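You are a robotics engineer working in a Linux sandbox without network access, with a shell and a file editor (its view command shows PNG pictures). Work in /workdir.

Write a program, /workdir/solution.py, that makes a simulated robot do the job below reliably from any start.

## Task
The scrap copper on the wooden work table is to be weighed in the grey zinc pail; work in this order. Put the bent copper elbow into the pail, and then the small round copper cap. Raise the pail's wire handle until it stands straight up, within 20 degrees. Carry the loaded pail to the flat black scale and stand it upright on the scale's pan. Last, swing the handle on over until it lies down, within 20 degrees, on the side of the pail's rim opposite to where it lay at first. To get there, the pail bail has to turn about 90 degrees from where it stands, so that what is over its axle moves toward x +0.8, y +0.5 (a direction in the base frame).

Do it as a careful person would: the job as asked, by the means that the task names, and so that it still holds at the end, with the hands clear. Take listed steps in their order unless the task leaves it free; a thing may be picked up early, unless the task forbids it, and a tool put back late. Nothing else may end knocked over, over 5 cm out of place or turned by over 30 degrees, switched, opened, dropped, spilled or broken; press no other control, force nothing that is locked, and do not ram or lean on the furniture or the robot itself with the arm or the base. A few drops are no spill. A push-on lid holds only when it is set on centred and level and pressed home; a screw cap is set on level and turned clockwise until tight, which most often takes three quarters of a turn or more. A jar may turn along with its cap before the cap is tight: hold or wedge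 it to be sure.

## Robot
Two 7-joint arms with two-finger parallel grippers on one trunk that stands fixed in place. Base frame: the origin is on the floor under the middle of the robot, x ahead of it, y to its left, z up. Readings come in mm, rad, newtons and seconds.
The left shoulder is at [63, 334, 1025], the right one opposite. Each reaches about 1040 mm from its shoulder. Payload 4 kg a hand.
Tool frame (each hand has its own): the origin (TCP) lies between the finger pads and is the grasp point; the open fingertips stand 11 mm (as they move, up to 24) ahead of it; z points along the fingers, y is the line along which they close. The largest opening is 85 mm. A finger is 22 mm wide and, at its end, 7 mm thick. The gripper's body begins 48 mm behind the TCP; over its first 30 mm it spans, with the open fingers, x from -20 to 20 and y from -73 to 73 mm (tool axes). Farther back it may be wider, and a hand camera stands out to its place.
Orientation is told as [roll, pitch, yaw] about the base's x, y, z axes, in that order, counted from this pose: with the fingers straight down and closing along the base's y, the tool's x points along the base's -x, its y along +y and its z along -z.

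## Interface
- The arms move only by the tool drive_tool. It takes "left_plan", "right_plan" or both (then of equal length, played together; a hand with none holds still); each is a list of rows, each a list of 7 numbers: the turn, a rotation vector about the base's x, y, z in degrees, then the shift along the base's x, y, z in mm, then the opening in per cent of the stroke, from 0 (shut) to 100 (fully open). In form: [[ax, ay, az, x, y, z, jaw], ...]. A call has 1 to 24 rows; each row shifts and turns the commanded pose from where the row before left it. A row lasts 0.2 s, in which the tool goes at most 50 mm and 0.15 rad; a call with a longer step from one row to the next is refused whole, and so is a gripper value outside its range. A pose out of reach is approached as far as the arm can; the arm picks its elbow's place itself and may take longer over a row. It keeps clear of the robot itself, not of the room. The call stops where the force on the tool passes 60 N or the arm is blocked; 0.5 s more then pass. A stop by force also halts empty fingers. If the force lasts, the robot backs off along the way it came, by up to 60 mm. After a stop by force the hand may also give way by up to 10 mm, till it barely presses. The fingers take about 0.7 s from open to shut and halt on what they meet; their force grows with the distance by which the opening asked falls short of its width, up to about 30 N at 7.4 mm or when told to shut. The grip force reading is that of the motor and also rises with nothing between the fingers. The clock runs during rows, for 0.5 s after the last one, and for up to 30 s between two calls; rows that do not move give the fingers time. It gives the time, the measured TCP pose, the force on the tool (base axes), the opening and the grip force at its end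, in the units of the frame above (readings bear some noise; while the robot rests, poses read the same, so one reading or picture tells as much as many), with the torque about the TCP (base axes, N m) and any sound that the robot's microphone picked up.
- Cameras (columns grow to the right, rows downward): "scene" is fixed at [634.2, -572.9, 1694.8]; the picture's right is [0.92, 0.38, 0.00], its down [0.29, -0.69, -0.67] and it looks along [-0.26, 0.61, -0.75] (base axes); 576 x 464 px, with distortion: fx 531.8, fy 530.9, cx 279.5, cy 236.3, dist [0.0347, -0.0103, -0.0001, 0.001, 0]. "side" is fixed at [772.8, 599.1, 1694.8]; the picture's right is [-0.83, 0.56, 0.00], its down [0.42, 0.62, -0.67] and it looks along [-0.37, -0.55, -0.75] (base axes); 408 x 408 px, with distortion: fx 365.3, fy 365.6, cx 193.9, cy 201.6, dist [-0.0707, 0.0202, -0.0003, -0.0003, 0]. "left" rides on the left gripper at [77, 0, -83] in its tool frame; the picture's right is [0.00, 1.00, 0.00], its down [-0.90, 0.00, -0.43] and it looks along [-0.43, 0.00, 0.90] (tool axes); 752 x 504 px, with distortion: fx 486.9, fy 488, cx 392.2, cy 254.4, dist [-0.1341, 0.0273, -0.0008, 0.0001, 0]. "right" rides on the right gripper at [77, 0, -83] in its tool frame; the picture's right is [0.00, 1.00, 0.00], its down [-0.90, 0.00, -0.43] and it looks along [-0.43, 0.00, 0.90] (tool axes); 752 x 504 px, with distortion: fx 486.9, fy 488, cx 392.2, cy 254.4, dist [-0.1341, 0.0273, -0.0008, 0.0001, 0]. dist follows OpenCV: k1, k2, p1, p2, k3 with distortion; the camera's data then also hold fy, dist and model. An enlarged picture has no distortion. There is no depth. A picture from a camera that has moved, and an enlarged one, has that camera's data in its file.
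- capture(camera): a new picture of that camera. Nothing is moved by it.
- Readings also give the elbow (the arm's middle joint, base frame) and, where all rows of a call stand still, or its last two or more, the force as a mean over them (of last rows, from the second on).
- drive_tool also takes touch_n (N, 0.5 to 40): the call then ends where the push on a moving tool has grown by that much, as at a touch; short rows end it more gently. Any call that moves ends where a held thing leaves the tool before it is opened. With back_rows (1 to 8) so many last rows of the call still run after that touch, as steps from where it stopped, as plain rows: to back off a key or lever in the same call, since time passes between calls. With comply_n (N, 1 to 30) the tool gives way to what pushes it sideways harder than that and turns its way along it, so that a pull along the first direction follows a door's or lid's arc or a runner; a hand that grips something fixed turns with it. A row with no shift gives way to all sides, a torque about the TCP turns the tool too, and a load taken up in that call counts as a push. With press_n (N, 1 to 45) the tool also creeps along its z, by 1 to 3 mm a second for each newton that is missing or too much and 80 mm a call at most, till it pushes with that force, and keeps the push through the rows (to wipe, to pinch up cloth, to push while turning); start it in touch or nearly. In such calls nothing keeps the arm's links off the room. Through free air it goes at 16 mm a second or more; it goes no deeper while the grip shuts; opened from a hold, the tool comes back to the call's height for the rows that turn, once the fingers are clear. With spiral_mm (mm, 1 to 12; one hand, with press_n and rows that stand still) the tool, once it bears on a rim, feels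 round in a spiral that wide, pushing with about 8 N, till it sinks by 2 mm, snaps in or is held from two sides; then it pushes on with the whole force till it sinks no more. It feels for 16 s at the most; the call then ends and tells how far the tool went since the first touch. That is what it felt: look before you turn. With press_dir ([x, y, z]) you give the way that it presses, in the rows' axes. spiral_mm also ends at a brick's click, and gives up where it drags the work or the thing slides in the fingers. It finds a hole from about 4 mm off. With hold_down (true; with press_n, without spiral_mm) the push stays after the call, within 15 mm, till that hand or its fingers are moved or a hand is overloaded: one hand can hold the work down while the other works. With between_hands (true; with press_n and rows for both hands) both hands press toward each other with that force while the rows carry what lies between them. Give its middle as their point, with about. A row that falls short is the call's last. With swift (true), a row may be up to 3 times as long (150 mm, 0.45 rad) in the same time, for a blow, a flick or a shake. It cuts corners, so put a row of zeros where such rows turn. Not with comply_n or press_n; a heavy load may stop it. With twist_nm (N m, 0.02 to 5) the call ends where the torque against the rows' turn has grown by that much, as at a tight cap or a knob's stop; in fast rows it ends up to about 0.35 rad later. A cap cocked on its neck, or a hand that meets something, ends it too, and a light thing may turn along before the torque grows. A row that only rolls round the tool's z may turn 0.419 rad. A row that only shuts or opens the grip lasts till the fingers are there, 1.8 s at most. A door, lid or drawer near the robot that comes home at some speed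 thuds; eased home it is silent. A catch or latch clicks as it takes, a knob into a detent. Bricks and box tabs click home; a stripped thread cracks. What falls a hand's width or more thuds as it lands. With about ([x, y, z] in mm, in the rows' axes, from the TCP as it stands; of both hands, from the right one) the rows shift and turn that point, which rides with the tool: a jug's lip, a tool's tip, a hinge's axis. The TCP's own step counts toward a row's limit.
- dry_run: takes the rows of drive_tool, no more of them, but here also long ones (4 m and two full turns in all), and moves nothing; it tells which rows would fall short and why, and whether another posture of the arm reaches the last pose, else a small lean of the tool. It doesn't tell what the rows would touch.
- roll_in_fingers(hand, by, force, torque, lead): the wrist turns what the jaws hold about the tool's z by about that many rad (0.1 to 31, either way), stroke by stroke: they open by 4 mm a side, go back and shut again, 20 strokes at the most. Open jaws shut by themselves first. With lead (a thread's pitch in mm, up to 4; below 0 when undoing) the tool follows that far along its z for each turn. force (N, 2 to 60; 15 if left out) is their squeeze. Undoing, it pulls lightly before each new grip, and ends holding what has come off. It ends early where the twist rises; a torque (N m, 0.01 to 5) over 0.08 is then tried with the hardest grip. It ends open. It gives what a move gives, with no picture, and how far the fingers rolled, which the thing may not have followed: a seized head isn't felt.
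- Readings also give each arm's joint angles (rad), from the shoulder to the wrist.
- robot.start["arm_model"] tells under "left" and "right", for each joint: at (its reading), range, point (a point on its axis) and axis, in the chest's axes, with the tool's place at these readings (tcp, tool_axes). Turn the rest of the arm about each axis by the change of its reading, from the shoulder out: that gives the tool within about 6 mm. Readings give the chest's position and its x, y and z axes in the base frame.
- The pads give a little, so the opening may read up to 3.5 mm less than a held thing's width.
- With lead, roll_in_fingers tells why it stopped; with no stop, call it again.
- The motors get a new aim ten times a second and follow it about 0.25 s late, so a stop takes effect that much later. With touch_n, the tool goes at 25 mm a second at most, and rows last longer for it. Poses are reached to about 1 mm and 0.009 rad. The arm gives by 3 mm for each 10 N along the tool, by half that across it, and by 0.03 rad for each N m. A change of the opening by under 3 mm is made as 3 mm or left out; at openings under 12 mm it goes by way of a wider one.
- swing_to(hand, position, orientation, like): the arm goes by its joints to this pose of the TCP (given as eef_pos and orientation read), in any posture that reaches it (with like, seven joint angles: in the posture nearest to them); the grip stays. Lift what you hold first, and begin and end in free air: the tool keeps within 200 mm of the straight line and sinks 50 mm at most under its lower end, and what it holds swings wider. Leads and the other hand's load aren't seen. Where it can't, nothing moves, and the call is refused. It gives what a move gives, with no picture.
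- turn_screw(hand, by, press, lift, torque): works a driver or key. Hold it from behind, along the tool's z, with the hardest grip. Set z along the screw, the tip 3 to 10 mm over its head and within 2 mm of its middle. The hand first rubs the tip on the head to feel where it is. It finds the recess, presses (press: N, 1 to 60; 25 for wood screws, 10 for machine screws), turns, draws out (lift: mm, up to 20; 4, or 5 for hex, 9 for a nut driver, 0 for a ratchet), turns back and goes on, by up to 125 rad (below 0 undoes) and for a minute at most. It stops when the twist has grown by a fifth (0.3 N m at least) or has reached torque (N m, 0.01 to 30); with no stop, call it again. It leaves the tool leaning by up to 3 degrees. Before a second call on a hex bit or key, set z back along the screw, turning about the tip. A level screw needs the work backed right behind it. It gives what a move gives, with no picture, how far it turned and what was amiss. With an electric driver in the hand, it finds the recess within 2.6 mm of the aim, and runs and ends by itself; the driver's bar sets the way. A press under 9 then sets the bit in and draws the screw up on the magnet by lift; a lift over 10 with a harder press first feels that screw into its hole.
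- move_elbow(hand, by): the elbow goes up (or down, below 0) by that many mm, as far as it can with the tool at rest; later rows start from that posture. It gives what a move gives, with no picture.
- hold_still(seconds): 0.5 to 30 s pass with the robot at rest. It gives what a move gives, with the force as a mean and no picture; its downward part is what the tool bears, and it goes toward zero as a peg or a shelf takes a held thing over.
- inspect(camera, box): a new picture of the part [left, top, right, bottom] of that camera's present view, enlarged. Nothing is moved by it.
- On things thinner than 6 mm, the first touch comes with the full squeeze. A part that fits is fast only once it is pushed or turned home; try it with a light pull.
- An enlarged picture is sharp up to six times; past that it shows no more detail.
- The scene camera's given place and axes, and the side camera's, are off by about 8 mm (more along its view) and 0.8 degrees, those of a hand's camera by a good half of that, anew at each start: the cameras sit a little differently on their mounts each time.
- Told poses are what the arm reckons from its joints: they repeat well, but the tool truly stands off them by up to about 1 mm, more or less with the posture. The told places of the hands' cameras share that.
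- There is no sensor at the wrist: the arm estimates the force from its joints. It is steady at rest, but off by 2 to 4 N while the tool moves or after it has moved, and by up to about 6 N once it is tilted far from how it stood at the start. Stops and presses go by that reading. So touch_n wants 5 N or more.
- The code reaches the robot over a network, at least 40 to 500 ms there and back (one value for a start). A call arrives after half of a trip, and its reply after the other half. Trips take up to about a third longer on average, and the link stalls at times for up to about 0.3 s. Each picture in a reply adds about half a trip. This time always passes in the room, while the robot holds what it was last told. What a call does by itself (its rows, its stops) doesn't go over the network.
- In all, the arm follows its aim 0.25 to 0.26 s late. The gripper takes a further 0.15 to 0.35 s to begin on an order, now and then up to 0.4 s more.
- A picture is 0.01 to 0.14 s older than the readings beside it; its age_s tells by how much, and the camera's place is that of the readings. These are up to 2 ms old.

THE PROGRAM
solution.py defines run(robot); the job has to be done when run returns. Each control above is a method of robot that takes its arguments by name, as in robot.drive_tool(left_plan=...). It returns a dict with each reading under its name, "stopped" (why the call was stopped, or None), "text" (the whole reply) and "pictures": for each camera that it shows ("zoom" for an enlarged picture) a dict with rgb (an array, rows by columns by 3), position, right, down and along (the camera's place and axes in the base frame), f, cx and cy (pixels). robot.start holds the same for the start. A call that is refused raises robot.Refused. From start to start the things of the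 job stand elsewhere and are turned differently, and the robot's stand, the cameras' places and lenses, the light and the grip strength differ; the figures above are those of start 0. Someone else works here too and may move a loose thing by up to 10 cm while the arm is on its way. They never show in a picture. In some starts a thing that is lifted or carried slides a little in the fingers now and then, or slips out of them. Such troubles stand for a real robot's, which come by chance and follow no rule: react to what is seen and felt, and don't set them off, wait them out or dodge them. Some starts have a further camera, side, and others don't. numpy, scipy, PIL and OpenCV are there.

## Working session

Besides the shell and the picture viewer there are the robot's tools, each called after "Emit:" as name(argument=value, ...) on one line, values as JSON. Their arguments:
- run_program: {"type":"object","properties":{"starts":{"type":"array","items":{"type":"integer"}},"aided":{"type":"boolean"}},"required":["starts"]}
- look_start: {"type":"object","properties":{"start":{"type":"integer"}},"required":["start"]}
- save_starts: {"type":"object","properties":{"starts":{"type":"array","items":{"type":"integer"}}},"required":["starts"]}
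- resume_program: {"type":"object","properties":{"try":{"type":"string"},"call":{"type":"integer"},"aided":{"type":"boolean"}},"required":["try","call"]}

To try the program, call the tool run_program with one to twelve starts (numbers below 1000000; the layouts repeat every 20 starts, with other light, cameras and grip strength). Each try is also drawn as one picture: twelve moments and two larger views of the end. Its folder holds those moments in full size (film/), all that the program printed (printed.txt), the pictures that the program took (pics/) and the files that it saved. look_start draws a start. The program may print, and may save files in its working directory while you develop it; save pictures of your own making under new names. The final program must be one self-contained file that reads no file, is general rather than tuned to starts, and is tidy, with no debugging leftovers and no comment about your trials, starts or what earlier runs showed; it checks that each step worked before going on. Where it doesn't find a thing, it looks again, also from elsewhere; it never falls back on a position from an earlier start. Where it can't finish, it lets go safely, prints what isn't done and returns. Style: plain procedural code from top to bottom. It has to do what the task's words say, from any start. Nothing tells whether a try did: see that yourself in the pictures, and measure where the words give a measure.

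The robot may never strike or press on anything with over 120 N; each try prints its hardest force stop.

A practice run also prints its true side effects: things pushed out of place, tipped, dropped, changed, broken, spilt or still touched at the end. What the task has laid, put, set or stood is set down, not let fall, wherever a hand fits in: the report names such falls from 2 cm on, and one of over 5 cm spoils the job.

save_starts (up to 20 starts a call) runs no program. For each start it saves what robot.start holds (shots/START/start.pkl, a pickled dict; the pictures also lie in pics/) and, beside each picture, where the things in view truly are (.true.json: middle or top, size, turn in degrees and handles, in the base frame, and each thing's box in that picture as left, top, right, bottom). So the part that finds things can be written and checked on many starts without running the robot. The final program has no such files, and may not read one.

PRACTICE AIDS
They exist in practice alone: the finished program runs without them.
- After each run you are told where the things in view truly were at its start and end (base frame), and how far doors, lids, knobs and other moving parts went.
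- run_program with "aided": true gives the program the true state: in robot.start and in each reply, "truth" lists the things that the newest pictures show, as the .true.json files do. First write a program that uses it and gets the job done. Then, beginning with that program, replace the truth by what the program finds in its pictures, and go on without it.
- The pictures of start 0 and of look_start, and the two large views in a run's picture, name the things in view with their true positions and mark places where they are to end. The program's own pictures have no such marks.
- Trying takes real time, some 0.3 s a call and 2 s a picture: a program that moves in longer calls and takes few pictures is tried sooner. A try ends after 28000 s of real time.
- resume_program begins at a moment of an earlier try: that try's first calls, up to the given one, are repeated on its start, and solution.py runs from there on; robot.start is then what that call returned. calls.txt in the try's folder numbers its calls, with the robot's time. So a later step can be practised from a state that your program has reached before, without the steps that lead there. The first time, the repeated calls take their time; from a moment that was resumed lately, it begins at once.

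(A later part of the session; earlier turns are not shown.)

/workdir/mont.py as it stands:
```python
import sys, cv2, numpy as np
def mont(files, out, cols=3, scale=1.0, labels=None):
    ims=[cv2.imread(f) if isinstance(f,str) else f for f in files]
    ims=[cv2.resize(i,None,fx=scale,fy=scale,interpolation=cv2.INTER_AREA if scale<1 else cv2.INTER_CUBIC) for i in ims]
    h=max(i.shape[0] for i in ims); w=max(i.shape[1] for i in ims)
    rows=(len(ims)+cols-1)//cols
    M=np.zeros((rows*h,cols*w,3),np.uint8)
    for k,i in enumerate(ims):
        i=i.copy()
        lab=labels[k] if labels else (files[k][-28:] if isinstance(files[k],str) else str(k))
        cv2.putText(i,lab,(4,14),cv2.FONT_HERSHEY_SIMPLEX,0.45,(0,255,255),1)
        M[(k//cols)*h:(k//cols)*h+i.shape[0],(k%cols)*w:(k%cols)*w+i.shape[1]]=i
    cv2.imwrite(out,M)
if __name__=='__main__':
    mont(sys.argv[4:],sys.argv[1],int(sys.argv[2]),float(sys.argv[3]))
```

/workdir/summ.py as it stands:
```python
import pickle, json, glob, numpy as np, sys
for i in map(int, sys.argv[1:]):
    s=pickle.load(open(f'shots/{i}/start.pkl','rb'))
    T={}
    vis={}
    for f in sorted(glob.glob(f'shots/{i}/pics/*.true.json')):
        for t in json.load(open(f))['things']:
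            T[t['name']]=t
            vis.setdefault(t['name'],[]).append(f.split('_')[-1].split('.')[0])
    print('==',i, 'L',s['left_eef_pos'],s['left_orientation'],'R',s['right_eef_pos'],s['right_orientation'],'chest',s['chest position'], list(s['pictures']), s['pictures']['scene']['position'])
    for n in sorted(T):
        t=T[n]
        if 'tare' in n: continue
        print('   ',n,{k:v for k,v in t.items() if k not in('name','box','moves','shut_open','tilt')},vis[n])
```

View /workdir/view/right_a.png

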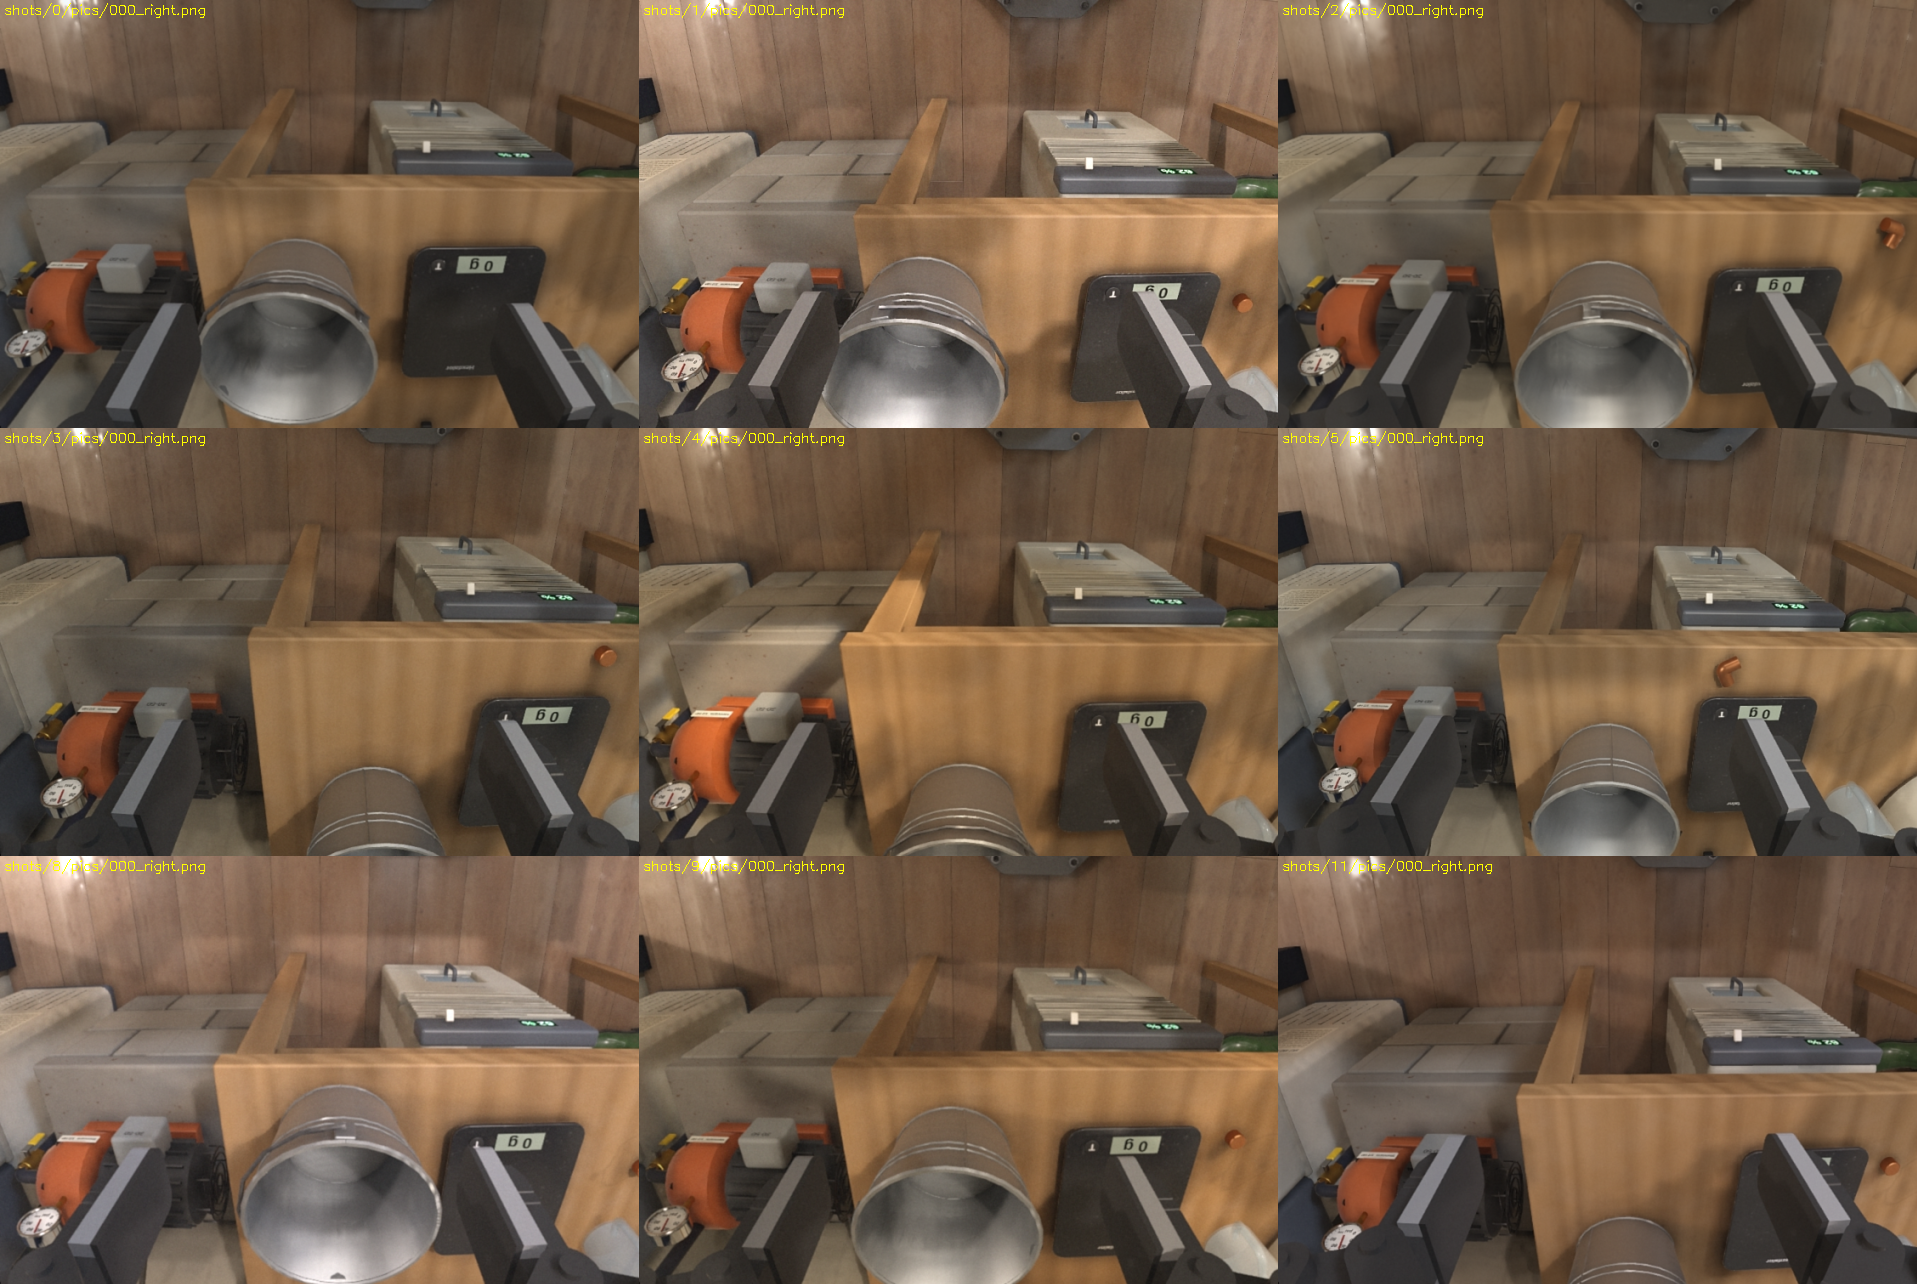

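View /workdir/view/left_a.png

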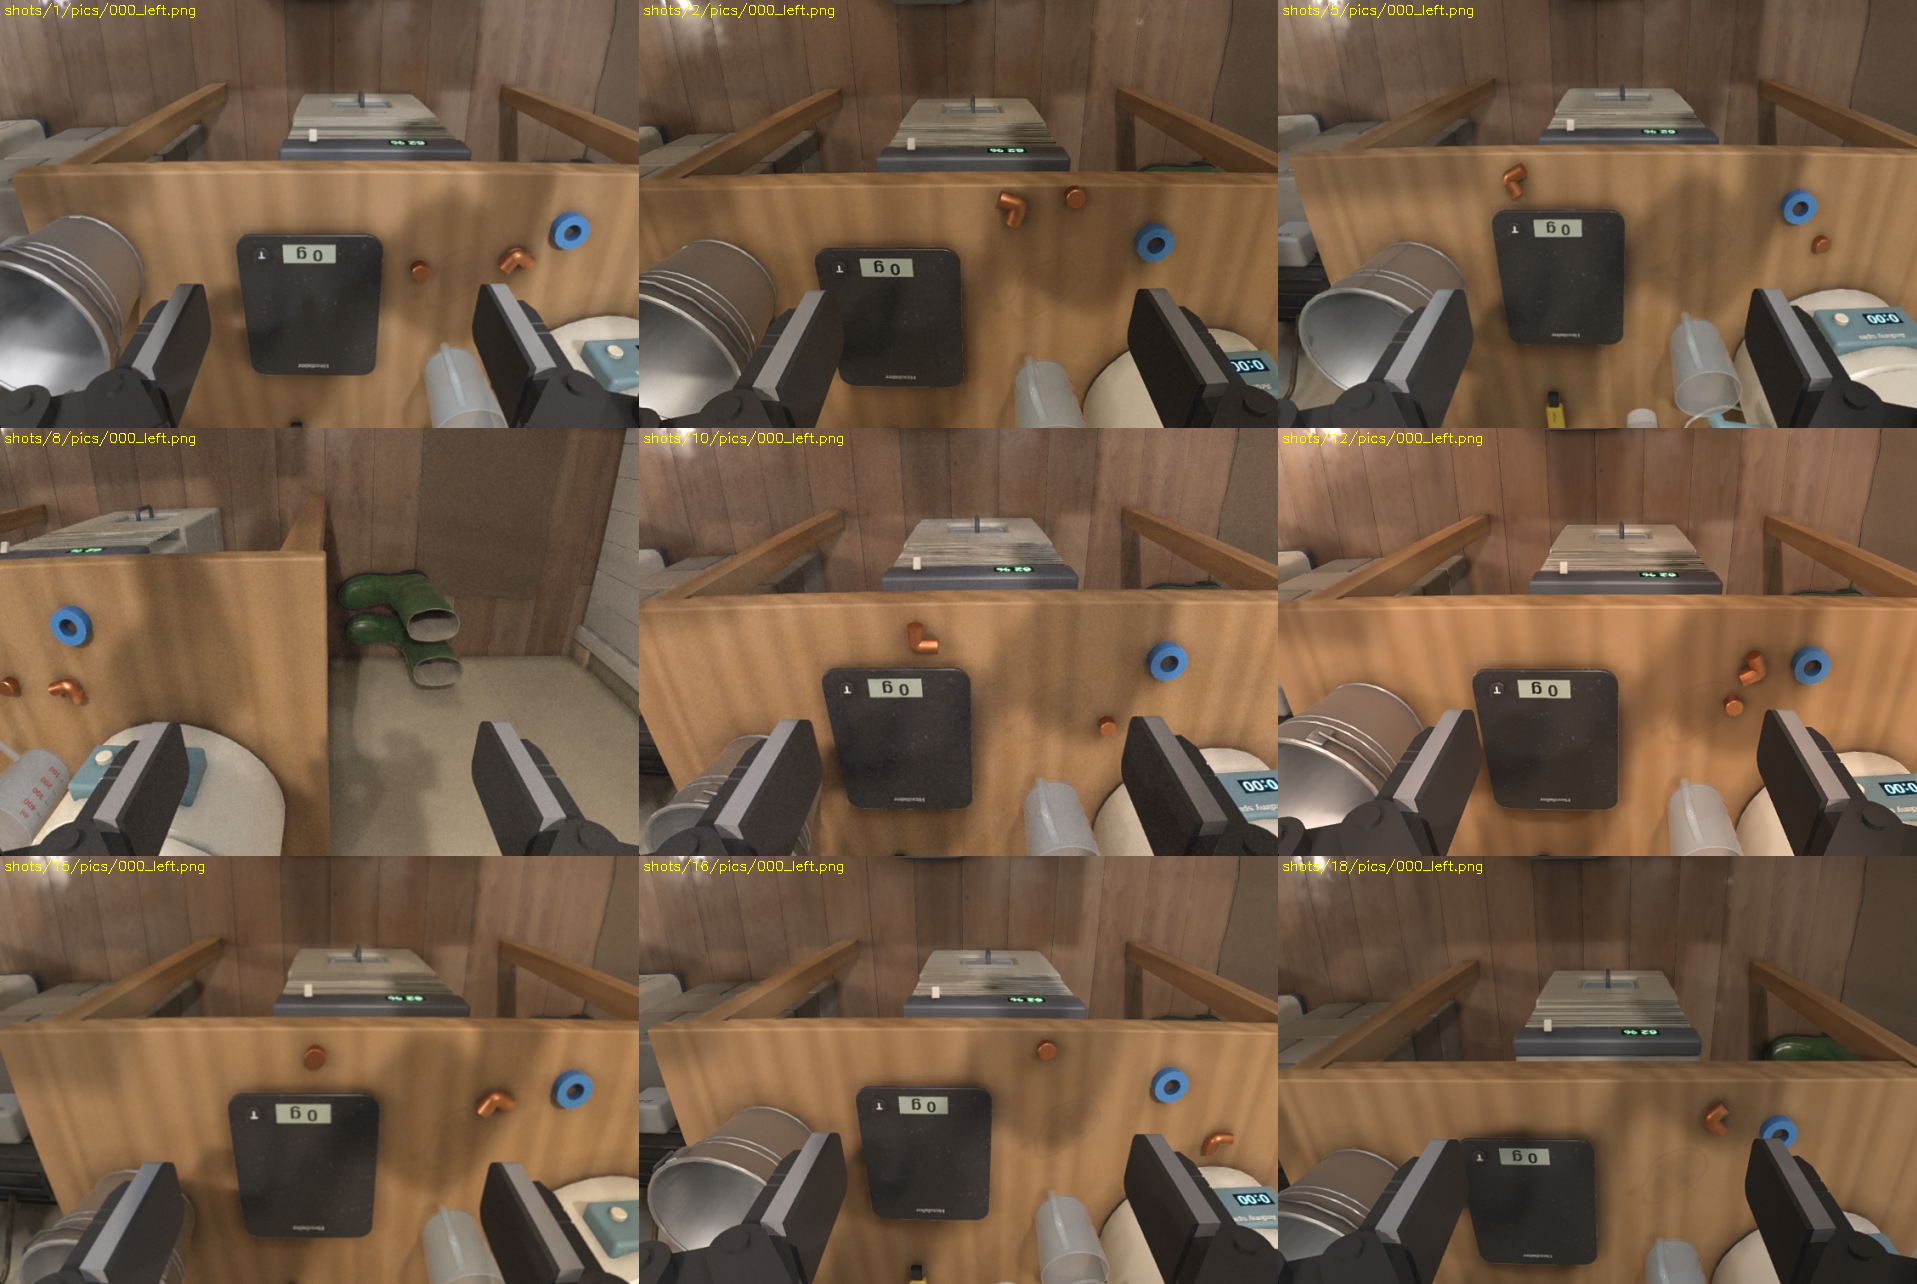

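```bash
cd /workdir
cat > base.py <<'E'
import numpy as np, cv2, pickle
from scipy.spatial.transform import Rotation as Rot
R0=np.diag([-1.,1.,-1.])
S={}
def note(r):
    for k,v in r.items():
        if k not in('pictures',): S[k]=v
    return r
def pose(h):
    return np.array(S[h+'_eef_pos'],float), Rot.from_euler('xyz',S[h+'_orientation']).as_matrix()@R0
def frame(z,xhint):
    z=np.array(z,float); z/=np.linalg.norm(z)
    x=np.array(xhint,float); x-=z*(x@z); x/=np.linalg.norm(x)
    return np.column_stack([x,np.cross(z,x),z])
JAW={'left':100,'right':100}
def move(robot,h,p,R=None,jaw=None,step=40,**kw):
    p0,Ra=pose(h)
    if R is None: R=Ra
    if jaw is not None: JAW[h]=jaw
    d=np.array(p,float)-p0; w=Rot.from_matrix(R@Ra.T).as_rotvec()
    n=int(max(1,np.ceil(np.linalg.norm(d)/step),np.ceil(np.linalg.norm(w)/0.13)))
    rows=[[*map(float,np.degrees(w)/n),*map(float,d/n),JAW[h]] for _ in range(n)]
    while rows:
        r=note(robot.drive_tool(**{h+'_plan':rows[:24]},**kw)); rows=rows[24:]
        if r['stopped']: print('STOP',r['stopped']); break
    p1,Rb=pose(h)
    print(h,'to',np.round(p,1),'err',np.round(p1-p,1),'ang',round(float(np.degrees(Rot.from_matrix(R@Rb.T).magnitude())),1),'F',r.get(h+'_ft_force'),'q',r.get(h+'_joint angles'),list(r.get('pictures',{})))
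    return r
CAM=np.array([77,0,-83.]); CAMZ=np.array([-0.4304,0,0.9026]); CAMD=np.array([-0.9026,0,-0.4304])
def look_pose(cam,target,down):
    a=np.array(target,float)-cam; a/=np.linalg.norm(a)
    d=np.array(down,float); d-=a*(d@a); d/=np.linalg.norm(d)
    W=np.column_stack([np.cross(d,a),d,a]); T=np.column_stack([[0,1,0],CAMD,CAMZ])
    R=W@T.T
    return np.array(cam,float)-R@CAM,R
def truth(r,name):
    for t in r['truth']:
        if t['name']==name: return t
E
cat > ex1.py <<'E'
def run(robot):
    note(robot.start)
    print(robot.start['truth'])
    c=np.array([579,-210,1000.])
    r=move(robot,'right',*look_pose([560,-210,1260],c,[1,0,0]))
    print(r['text'])
    r=robot.capture(camera='right'); print(r['text'], r.keys())
    move(robot,'right',*look_pose([400,-230,1120],[500,-250,986],[1,0,0]))
    robot.capture(camera='right')
    r=robot.inspect(camera='right',box=[250,150,550,350]); print(r['text'],{k:v for k,v in r['pictures']['zoom'].items() if k!='rgb'},r['pictures']['zoom']['rgb'].shape)
    move(robot,'right',*look_pose([400,-130,1100],[530,-135,986],[1,0,0]))
    robot.capture(camera='right')
    robot.inspect(camera='right',box=[250,150,550,350])
    move(robot,'right',*look_pose([300,-200,1250],[860,-230,1200],[0,0,1]))
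    robot.capture(camera='right')
    move(robot,'right',[400,-200,1150],R0)
    move(robot,'left',*look_pose([400,200,1250],[380,-200,1230],[0,0,1]))
    robot.capture(camera='left')
    move(robot,'right',[400,-200,1150],Rot.from_euler('z',-90,degrees=True).as_matrix()@R0,jaw=25)
    robot.capture(camera='left')
    r=robot.dry_run(right_plan=[[0,0,0,400,0,0,100]]); print(r)
E
cat base.py ex1.py > solution.py
```

```text
(no output)
```

Emit:
run_program(starts=[0], aided=true)

```text
start 0: the program ran to its end; ended at 21 s after 16 calls; force stops 0; side effects: none; picture: runs/002_start0/film.png
truly, at the start (base frame, mm): copper elbow middle [466.0, 270.0, 869.0], turned 144.0 degrees; zinc pail middle [579.0, -210.0, 930.0], turned 122.0 degrees; pipe cap middle [548.0, 402.0, 867.0], turned 22.0 degrees; pail bail middle [528.0, -243.0, 986.0], turned to -0.0 degrees (shut 0.0, open 180.0); kitchen scale pan top [638.0, 20.0, 878.0], turned -90.0 degrees; kitchen scale tare button middle [534.0, -35.0, 879.0], slid to -0.0 (shut 0.0, open 2.0); kitchen scale middle [620.0, 20.0, 869.0], turned -90.0 degrees; thread tape middle [510.0, 330.0, 867.0], turned 6.0 degrees
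truly, at the end (base frame, mm): copper elbow middle [466.0, 270.0, 869.0], turned 144.0 degrees; zinc pail middle [579.0, -210.0, 930.0], turned 122.0 degrees; pipe cap middle [548.0, 402.0, 867.0], turned 22.0 degrees; pail bail middle [528.0, -243.0, 986.0], turned to -0.0 degrees (shut 0.0, open 180.0); kitchen scale pan top [638.0, 20.0, 878.0], turned -90.0 degrees; kitchen scale tare button middle [534.0, -35.0, 879.0], slid to -0.0 (shut 0.0, open 2.0); kitchen scale middle [620.0, 20.0, 869.0], turned -90.0 degrees
truly, parts that move: pail bail turns from 0 (shut) to 180 (open) degrees: -0 at the start, -0 to -0 on the way, -0 at the end; kitchen scale tare button slides from 0 (shut) to 2 (open) mm: -0 at the start, -0 to -0 on the way, -0 at the end; filter flush valve turns from 0 (shut) to 90 (open) degrees: 0 at the start, 0 to 0 on the way, 0 at the end
]), 'down': array([0.8022, 0.0897, 0.5904]), 'along': array([ 0.5971, -0.1178, -0.7935]), 'f': 1197.5, 'cx': 355.9, 'cy': 262.5, 'age_s': 0.077} (503, 752, 3)
right to [ 503.5 -132.  1054.1] err [ 0.5 -0.7 -0.9] ang 0.3 F [0.1, -0.4, 0.9] q [0.3, 0.229, -0.339, 1.672, 0.408, 0.981, 2.351] []
right to [ 410.5 -205.9 1274. ] err [-1.2  0.8 -0.1] ang 0.3 F [-1.2, -0.1, -0.3] q [0.311, -0.415, -0.363, 1.89, 0.648, 0.902, 2.173] []
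right to [ 400 -200 1150] err [ 1.   0.3 -0.1] ang 0.3 F [1.0, 1.5, 0.8] q [0.363, 0.12, 0.0, 1.398, 0.002, 1.621, 2.78] []
left to [ 394.5   90.5 1278.3] err [-0.   0.3  0.4] ang 0.2 F [0.7, 0.7, 3.2] q [2.775, -1.318, 0.305, 1.553, 1.089, 1.691, 3.058] []
right to [ 400 -200 1150] err [ 0.  -0.2  0.1] ang 0.4 F [0.1, 1.1, 0.7] q [0.442, 0.117, 0.098, 1.4, -0.014, 1.627, 1.22] []
{'stopped': None, 'text': 'right hand would fall short: row 1 (row 1: joint 6 at its end (1 is at the shoulder); short by 168.0 mm and 0.0 rad; no clear posture reaches the last pose from here)', 'right hand would fall short': 'row 1 (row 1: joint 6 at its end (1 is at the shoulder); short by 168.0 mm and 0.0 rad; no clear posture reaches the last pose from here)', 'truth': [{'name': 'copper elbow', 'centre': [466.0, 270.0, 869.0], 'size': [34.0, 34.0, 19.0], 'yaw': 144.0, 'tilt': 0, 'foot_top_z': [859.0, 879.0]}, {'name': 'zinc pail', 'centre': [579.0, -210.0, 930.0], 'size': [180.0, 175.0, 140.0], 'yaw': 122.0, 'tilt': 0, 'foot_top_z': [860.0, 1000.0]}, {'name': 'pipe cap', 'centre': [548.0, 402.0, 867.0], 'size': [22.0, 22.0, 15.0], 'yaw': 22.0, 'tilt': 0, 'foot_top_z': [860.0, 875.0]}, {'name': 'pail bail', 'centre': [528.0, -243.0, 986.0], 'handles': [[497.0, -262.0, 986.0]], 'moves': 'turns', 'axis': [-0.54, 0.84, 0.0], 'pivot': [579.0, -210.0, 986.0], 'now': -0.0, 'shut_open': [0.0, 180.0]}, {'name': 'kitchen scale pan', 'top': [638.0, 20.0, 878.0], 'size': [146.0, 140.0], 'yaw': -90.0}, {'name': 'kitchen scale tare button', 'centre': [534.0, -35.0, 879.0], 'handles': [[534.0, -35.0, 881.0]], 'moves': 'slides', 'axis': [0.0, 0.0, -1.0], 'now': -0.0, 'shut_open': [0.0, 2.0]}, {'name': 'kitchen scale', 'centre': [620.0, 20.0, 869.0], 'size': [170.0, 220.0, 18.0], 'yaw': -90.0, 'tilt': 0, 'foot_top_z':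 [860.0, 878.0]}, {'name': 'filter flush valve', 'centre': [826.0, -204.0, 1210.0], 'handles': [[824.0, -188.0, 1210.0]], 'moves': 'turns', 'axis': [-1.0, 0.0, 0.0], 'pivot': [860.0, -230.0, 1210.0], 'now': 0.0, 'shut_open': [0.0, 90.0]}], 'pictures': {}}
```

```bash
cd /workdir; ls runs/002_start0 runs/002_start0/pics; cut -c1-400 runs/002_start0/printed.txt | sed -n 2,30p; cat runs/002_start0/calls.txt | cut -c1-150; python3 mont.py view/a.png 2 1.2 $(ls runs/002_start0/pics/*right.png runs/002_start0/pics/*zoom.png | grep -v 000_)
```

```text
runs/002_start0:
calls.txt
film
film.png
pics
printed.txt
solution.py

runs/002_start0/pics:
000_left.json
000_left.png
000_right.json
000_right.png
000_scene.json
000_scene.png
000_side.json
000_side.png
002_right.json
002_right.png
004_right.json
004_right.png
005_zoom.json
005_zoom.png
008_right.json
008_right.png
009_zoom.json
009_zoom.png
011_right.json
011_right.png
016_left.json
016_left.png
018_left.json
018_left.png
right to [ 601.6 -210.  1154.7] err [-127.3   24.4   34.5] ang 10.7 F [-0.5, 0.1, 0.5] q [0.26, 0.478, -0.075, 0.787, -0.031, 2.051, 2.798] []
time: 1.6
left_eef_pos: [361.7, 101.8, 1194.7]
left_orientation: [0.0, -0.002, -0.002]
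left_ft_force: [-0.2, 0.6, 0.8]
left_ft_torque: [0.2, -0.21, -0.04]
left_grip_width: 85.2
left_grip_force: 0.1
left_joint angles: [0.581, 0.171, -0.082, 1.192, 0.016, 1.778, 2.484]
left_elbow: [122.0, 295.1, 1439.1]
right_eef_pos: [474.3, -185.6, 1189.2]
right_orientation: [0.002, 0.185, -0.003]
right_ft_force: [-0.5, 0.1, 0.5]
right_ft_torque: [-0.28, -0.15, 0.17]
right_grip_width: 85.2
right_grip_force: 0.2
right_joint angles: [0.26, 0.478, -0.075, 0.787, -0.031, 2.051, 2.798]
right_elbow: [248.2, -285.9, 1398.0]
right hand out of reach, approached as far as the arm can: row 4 (row 4: joint 6 at its end (1 is at the shoulder); short by 16.0 mm and 0.035 rad)
right joints allow a turn about the tool's z of: [5.934, -0.349]
chest position: [-0.0, 0.0, 1024.9]
chest axes: [[1.0, 0.0, 0.0], [0.0, 1.0, 0.0], [0.0, 0.0, 1.0]]
taken dict_keys(['stopped', 'text', 'taken', 'truth', 'pictures'])
right to [ 491.3 -239.9 1053.9] err [ 0.5 -0.3  1.5] ang 0.2 F [-0.2, 0.7, 1.8] q [0.12, 0.234, -0.284, 1.6, 0.295, 1.203, 2.674] []
2.46 times; it has an f, cx and cy of its own {'position': array([ 400.5, -230.3, 1119.9]), 'right': array([-0.0016,  0.989 , -0.148 ]), 'down': array([0.8022, 0.0897, 0.5904]), 'along': array([ 0.5971, -0.1178, -0.7935]), 'f': 1197.5, 'cx': 355.9, 'cy': 262.5, 'age_s': 0.077} (503, 752, 3)
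right to [ 503.5 -132.  1054.1] err [ 0.5 -0.7 -0.9] ang 0.3 F [0.1, -0.4, 0.9] q [0.3, 0.229, -0.339, 1.672, 0.408, 0.981, 2.351] []
right to [ 410.5 -205.9 1274. ] err [-1.2  0.8 -0.1] ang 0.3 F [-1.2, -0.1, -0.3] q [0.311, -0.415, -0.363, 1.89, 0.648, 0.902, 2.173] []
right to [ 400 -200 1150] err [ 1.   0.3 -0.1] ang 0.3 F [1.0, 1.5, 0.8] q [0.363, 0.12, 0.0, 1.398, 0.002, 1.621, 2.78] []
left to [ 394.5   90.5 1278.3] err [-0.   0.3  0.4] ang 0.2 F [0.7, 0.7, 3.2] q [2.775, -1.318, 0.305, 1.553, 1.089, 1.691, 3.058] []
1 1.6 s drive_tool
2 1.7 s capture
3 3.2 s drive_tool
4 3.2 s capture
5 3.4 s inspect
6 5.3 s drive_tool
7 5.4 s capture
8 5.5 s inspect
9 8.3 s drive_tool
10 8.3 s capture
11 10.8 s drive_tool
12 17.0 s drive_tool
13 17.1 s capture
14 20.3 s drive_tool
15 20.4 s capture
16 20.5 s dry_run
```

View /workdir/view/a.png

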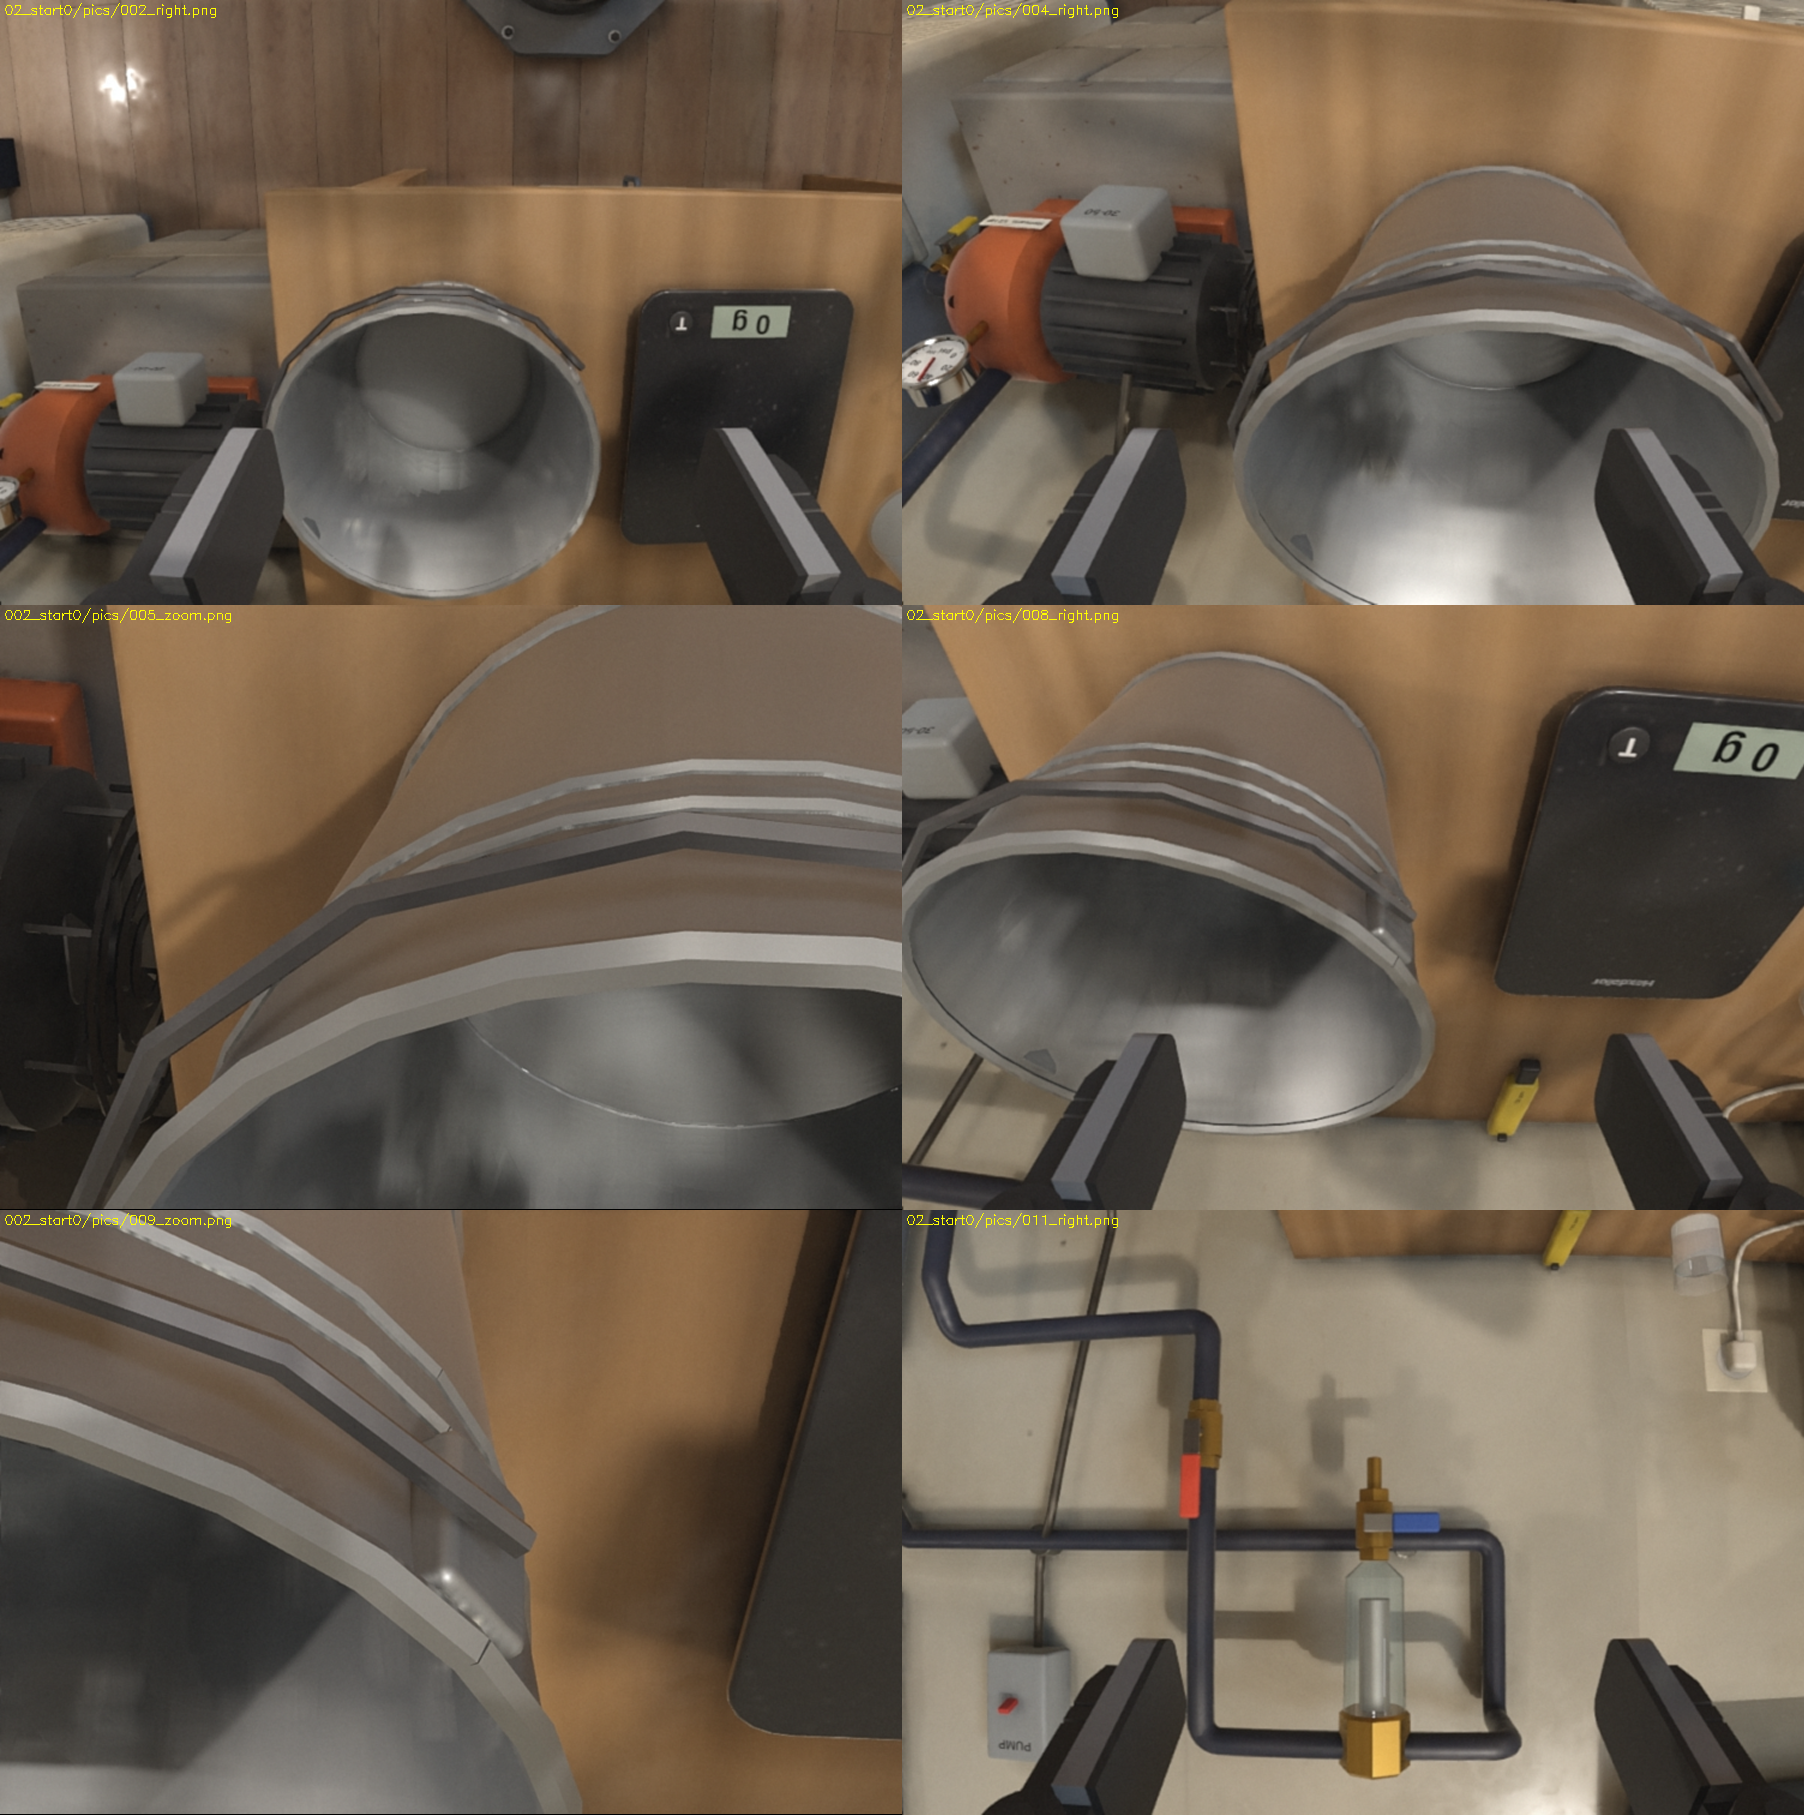

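```bash
cd /workdir; python3 - <<'E'
import cv2
from mont import mont
ims=[cv2.rotate(cv2.imread(f'runs/002_start0/pics/{n}_left.png'),cv2.ROTATE_180) for n in ('016','018')]
mont(ims,'view/a.png',2,1.0)
E
cat runs/002_start0/pics/016_left.json
```

```text
{"position": [399.3, 200.9, 1251.4], "right": [0.9989, -0.0473, -0.0009], "down": [-0.0015, -0.0502, 0.9987], "along": [-0.0473, -0.9976, -0.0502], "f": 486.9, "cx": 392.2, "cy": 254.4, "fy": 488.0, "dist": [-0.1341, 0.0273, -0.0008, 0.0001, 0], "model": "radial", "age_s": 0.077}
```

View /workdir/view/a.png

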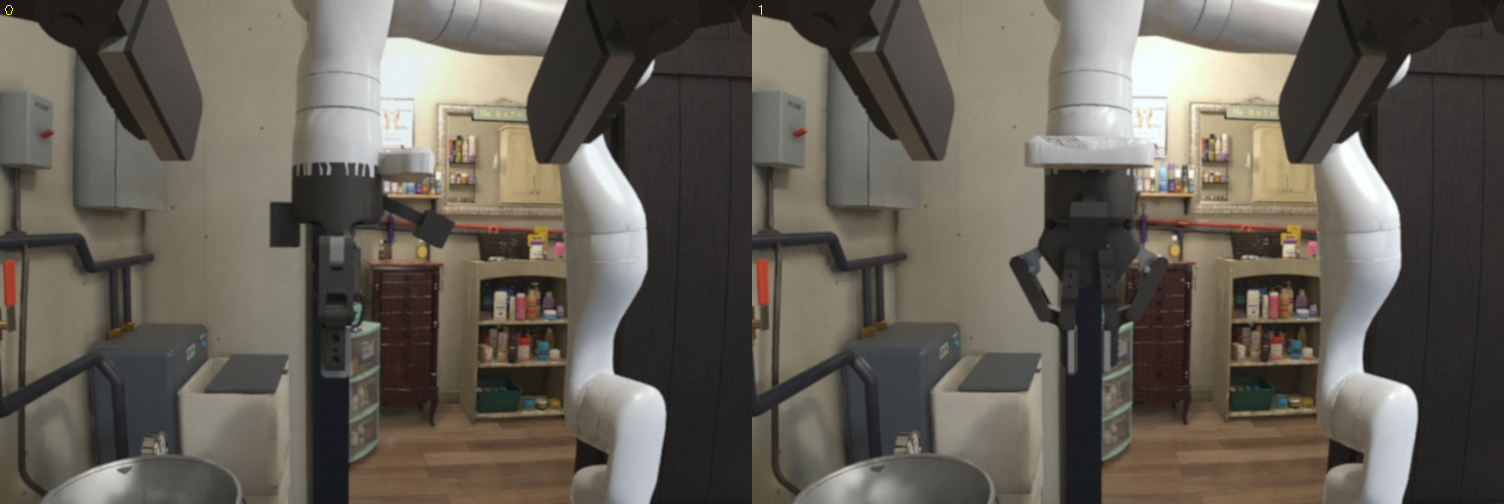

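```bash
cd /workdir; cat > ex2.py <<'E'
LOG=[]
def shot(robot,cam,name,box=None):
    r=robot.capture(camera=cam) if box is None else robot.inspect(camera=cam,box=box)
    p=r['pictures'][cam if box is None else 'zoom']
    LOG.append(dict(name=name,pic=p,left=pose('left'),right=pose('right'),w=S['right_grip_width']))
def run(robot):
    note(robot.start)
    move(robot,'right',[400,-200,1150],R0)
    move(robot,'left',*look_pose([400,200,1210],[400,-200,1210],[0,0,1]))
    box=[200,120,560,380]
    shot(robot,'left','side',box)
    move(robot,'right',[400,-200,1150],Rot.from_euler('z',-90,degrees=True).as_matrix()@R0)
    shot(robot,'left','front100',box)
    for j in (50,25,0):
        move(robot,'right',[400,-200,1150],jaw=j); note(robot.hold_still(seconds=0.5))
        shot(robot,'left','front%d'%j,box)
    move(robot,'right',[400,-200,1150],Rot.from_euler('z',-180,degrees=True).as_matrix()@R0)
    shot(robot,'left','side0',box)
    move(robot,'right',[400,-200,1150],Rot.from_euler('z',-270,degrees=True).as_matrix()@R0)
    shot(robot,'left','back0',box)
    pickle.dump(LOG,open('log.pkl','wb'))
E
cat base.py ex2.py > solution.py
```

```text
(no output)
```

Emit:
run_program(starts=[0])

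```text
start 0: the program ran to its end; ended at 25 s after 18 calls; force stops 0; side effects: none; picture: runs/003_start0/film.png
truly, at the start (base frame, mm): copper elbow middle [466.0, 270.0, 869.0], turned 144.0 degrees; zinc pail middle [579.0, -210.0, 930.0], turned 122.0 degrees; pipe cap middle [548.0, 402.0, 867.0], turned 22.0 degrees; pail bail middle [528.0, -243.0, 986.0], turned to -0.0 degrees (shut 0.0, open 180.0); kitchen scale pan top [638.0, 20.0, 878.0], turned -90.0 degrees; kitchen scale tare button middle [534.0, -35.0, 879.0], slid to -0.0 (shut 0.0, open 2.0); kitchen scale middle [620.0, 20.0, 869.0], turned -90.0 degrees; thread tape middle [510.0, 330.0, 867.0], turned 6.0 degrees
truly, at the end (base frame, mm): copper elbow middle [466.0, 270.0, 869.0], turned 144.0 degrees; zinc pail middle [579.0, -210.0, 930.0], turned 122.0 degrees; pipe cap middle [548.0, 402.0, 867.0], turned 22.0 degrees; pail bail middle [528.0, -243.0, 986.0], turned to -0.0 degrees (shut 0.0, open 180.0); kitchen scale pan top [638.0, 20.0, 878.0], turned -90.0 degrees; kitchen scale tare button middle [534.0, -35.0, 879.0], slid to -0.0 (shut 0.0, open 2.0); kitchen scale middle [620.0, 20.0, 869.0], turned -90.0 degrees
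truly, parts that move: pail bail turns from 0 (shut) to 180 (open) degrees: -0 at the start, -0 to -0 on the way, -0 at the end; kitchen scale tare button slides from 0 (shut) to 2 (open) mm: -0 at the start, -0 to -0 on the way, -0 at the end
right to [ 400 -200 1150] err [-0.3 -0.6 -0.1] ang 0.1 F [-0.5, 0.2, 1.6] q [0.393, 0.119, 0.037, 1.398, -0.005, 1.627, 2.786] []
left to [ 400.    91.9 1243.8] err [ 1.5 -0.7  0.4] ang 0.1 F [0.9, 1.3, 3.0] q [2.663, -1.4, 0.401, 1.707, 1.066, 1.515, 3.063] []
right to [ 400 -200 1150] err [0.  1.2 0.6] ang 0.3 F [0.6, 1.1, 0.0] q [0.475, 0.117, 0.126, 1.398, -0.01, 1.627, 1.22] []
right to [ 400 -200 1150] err [-0.6 -0.2 -0.8] ang 0.0 F [0.6, 0.9, 0.4] q [0.473, 0.115, 0.126, 1.405, -0.01, 1.621, 1.223] []
right to [ 400 -200 1150] err [0.4 0.3 0.2] ang 0.0 F [-0.3, 1.0, 0.7] q [0.471, 0.117, 0.126, 1.4, -0.01, 1.625, 1.223] []
right to [ 400 -200 1150] err [0.4 0.3 0.3] ang 0.0 F [-0.2, 1.1, 0.7] q [0.471, 0.117, 0.126, 1.4, -0.01, 1.625, 1.223] []
right to [ 400 -200 1150] err [ 0.1 -0.3  0.2] ang 0.6 F [-0.8, -0.1, 0.3] q [0.55, 0.108, 0.22, 1.41, -0.024, 1.616, -0.33] []
right to [ 400 -200 1150] err [ 0.1  0.2 -0.2] ang 0.3 F [0.1, 0.6, 0.0] q [0.627, 0.117, 0.316, 1.405, -0.04, 1.627, -1.888] []
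```

```bash
cd /workdir; cat > cam.py <<'E'
import numpy as np, cv2
def project(p,X):
    X=np.asarray(X,float); d=X-np.asarray(p['position'])
    z=d@np.asarray(p['along']); x=d@np.asarray(p['right'])/z; y=d@np.asarray(p['down'])/z
    if 'dist' in p:
        k1,k2,p1,p2,k3=p['dist']; r2=x*x+y*y; k=1+k1*r2+k2*r2**2+k3*r2**3
        x,y=x*k+2*p1*x*y+p2*(r2+2*x*x), y*k+p1*(r2+2*y*y)+2*p2*x*y
    return np.stack([p['f']*x+p['cx'],p.get('fy',p['f'])*y+p['cy']],-1)
def rect(p,o,u,v,us,vs):
    U,V=np.meshgrid(us,vs); X=np.asarray(o)+U[...,None]*np.asarray(u)+V[...,None]*np.asarray(v)
    m=project(p,X).astype(np.float32)
    return cv2.remap(p['rgb'],m[...,0],m[...,1],cv2.INTER_CUBIC)
E
python3 - <<'E'
import pickle,cv2,numpy as np
from cam import *
from mont import mont
L=pickle.load(open('runs/003_start0/log.pkl','rb'))
ims=[];labs=[]
for e in L:
    if e['name'] in('front50','back0'): continue
    p,R=e['right']
    u=R[:,0] if 'side' in e['name'] else R[:,1]
    k=2.2
    us=np.arange(-90,110,1/k); vs=np.arange(-170,35,1/k)
    if 'front' in e['name']: us=np.arange(-100,100,1/k)
    im=rect(e['pic'],p,u,R[:,2],us,vs)[...,::-1].copy()
    im=(255*(im/255.)**0.6).astype(np.uint8)
    for a in range(-160,120,20):
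        x=int((a-us[0])*k); y=int((a-vs[0])*k)
        cv2.line(im,(x,0),(x,999),(0,160,0),1); cv2.line(im,(0,y),(999,y),(0,160,0),1)
        cv2.putText(im,str(a),(x+1,im.shape[0]-3),0,0.35,(0,0,255)); cv2.putText(im,str(a),(0,y-1),0,0.35,(0,0,255))
    ims.append(im);labs.append(e['name']+' %.1f'%e['w'])
mont(ims,'view/a.png',3,1.0,labs)
E
```

```text
(no output)
```

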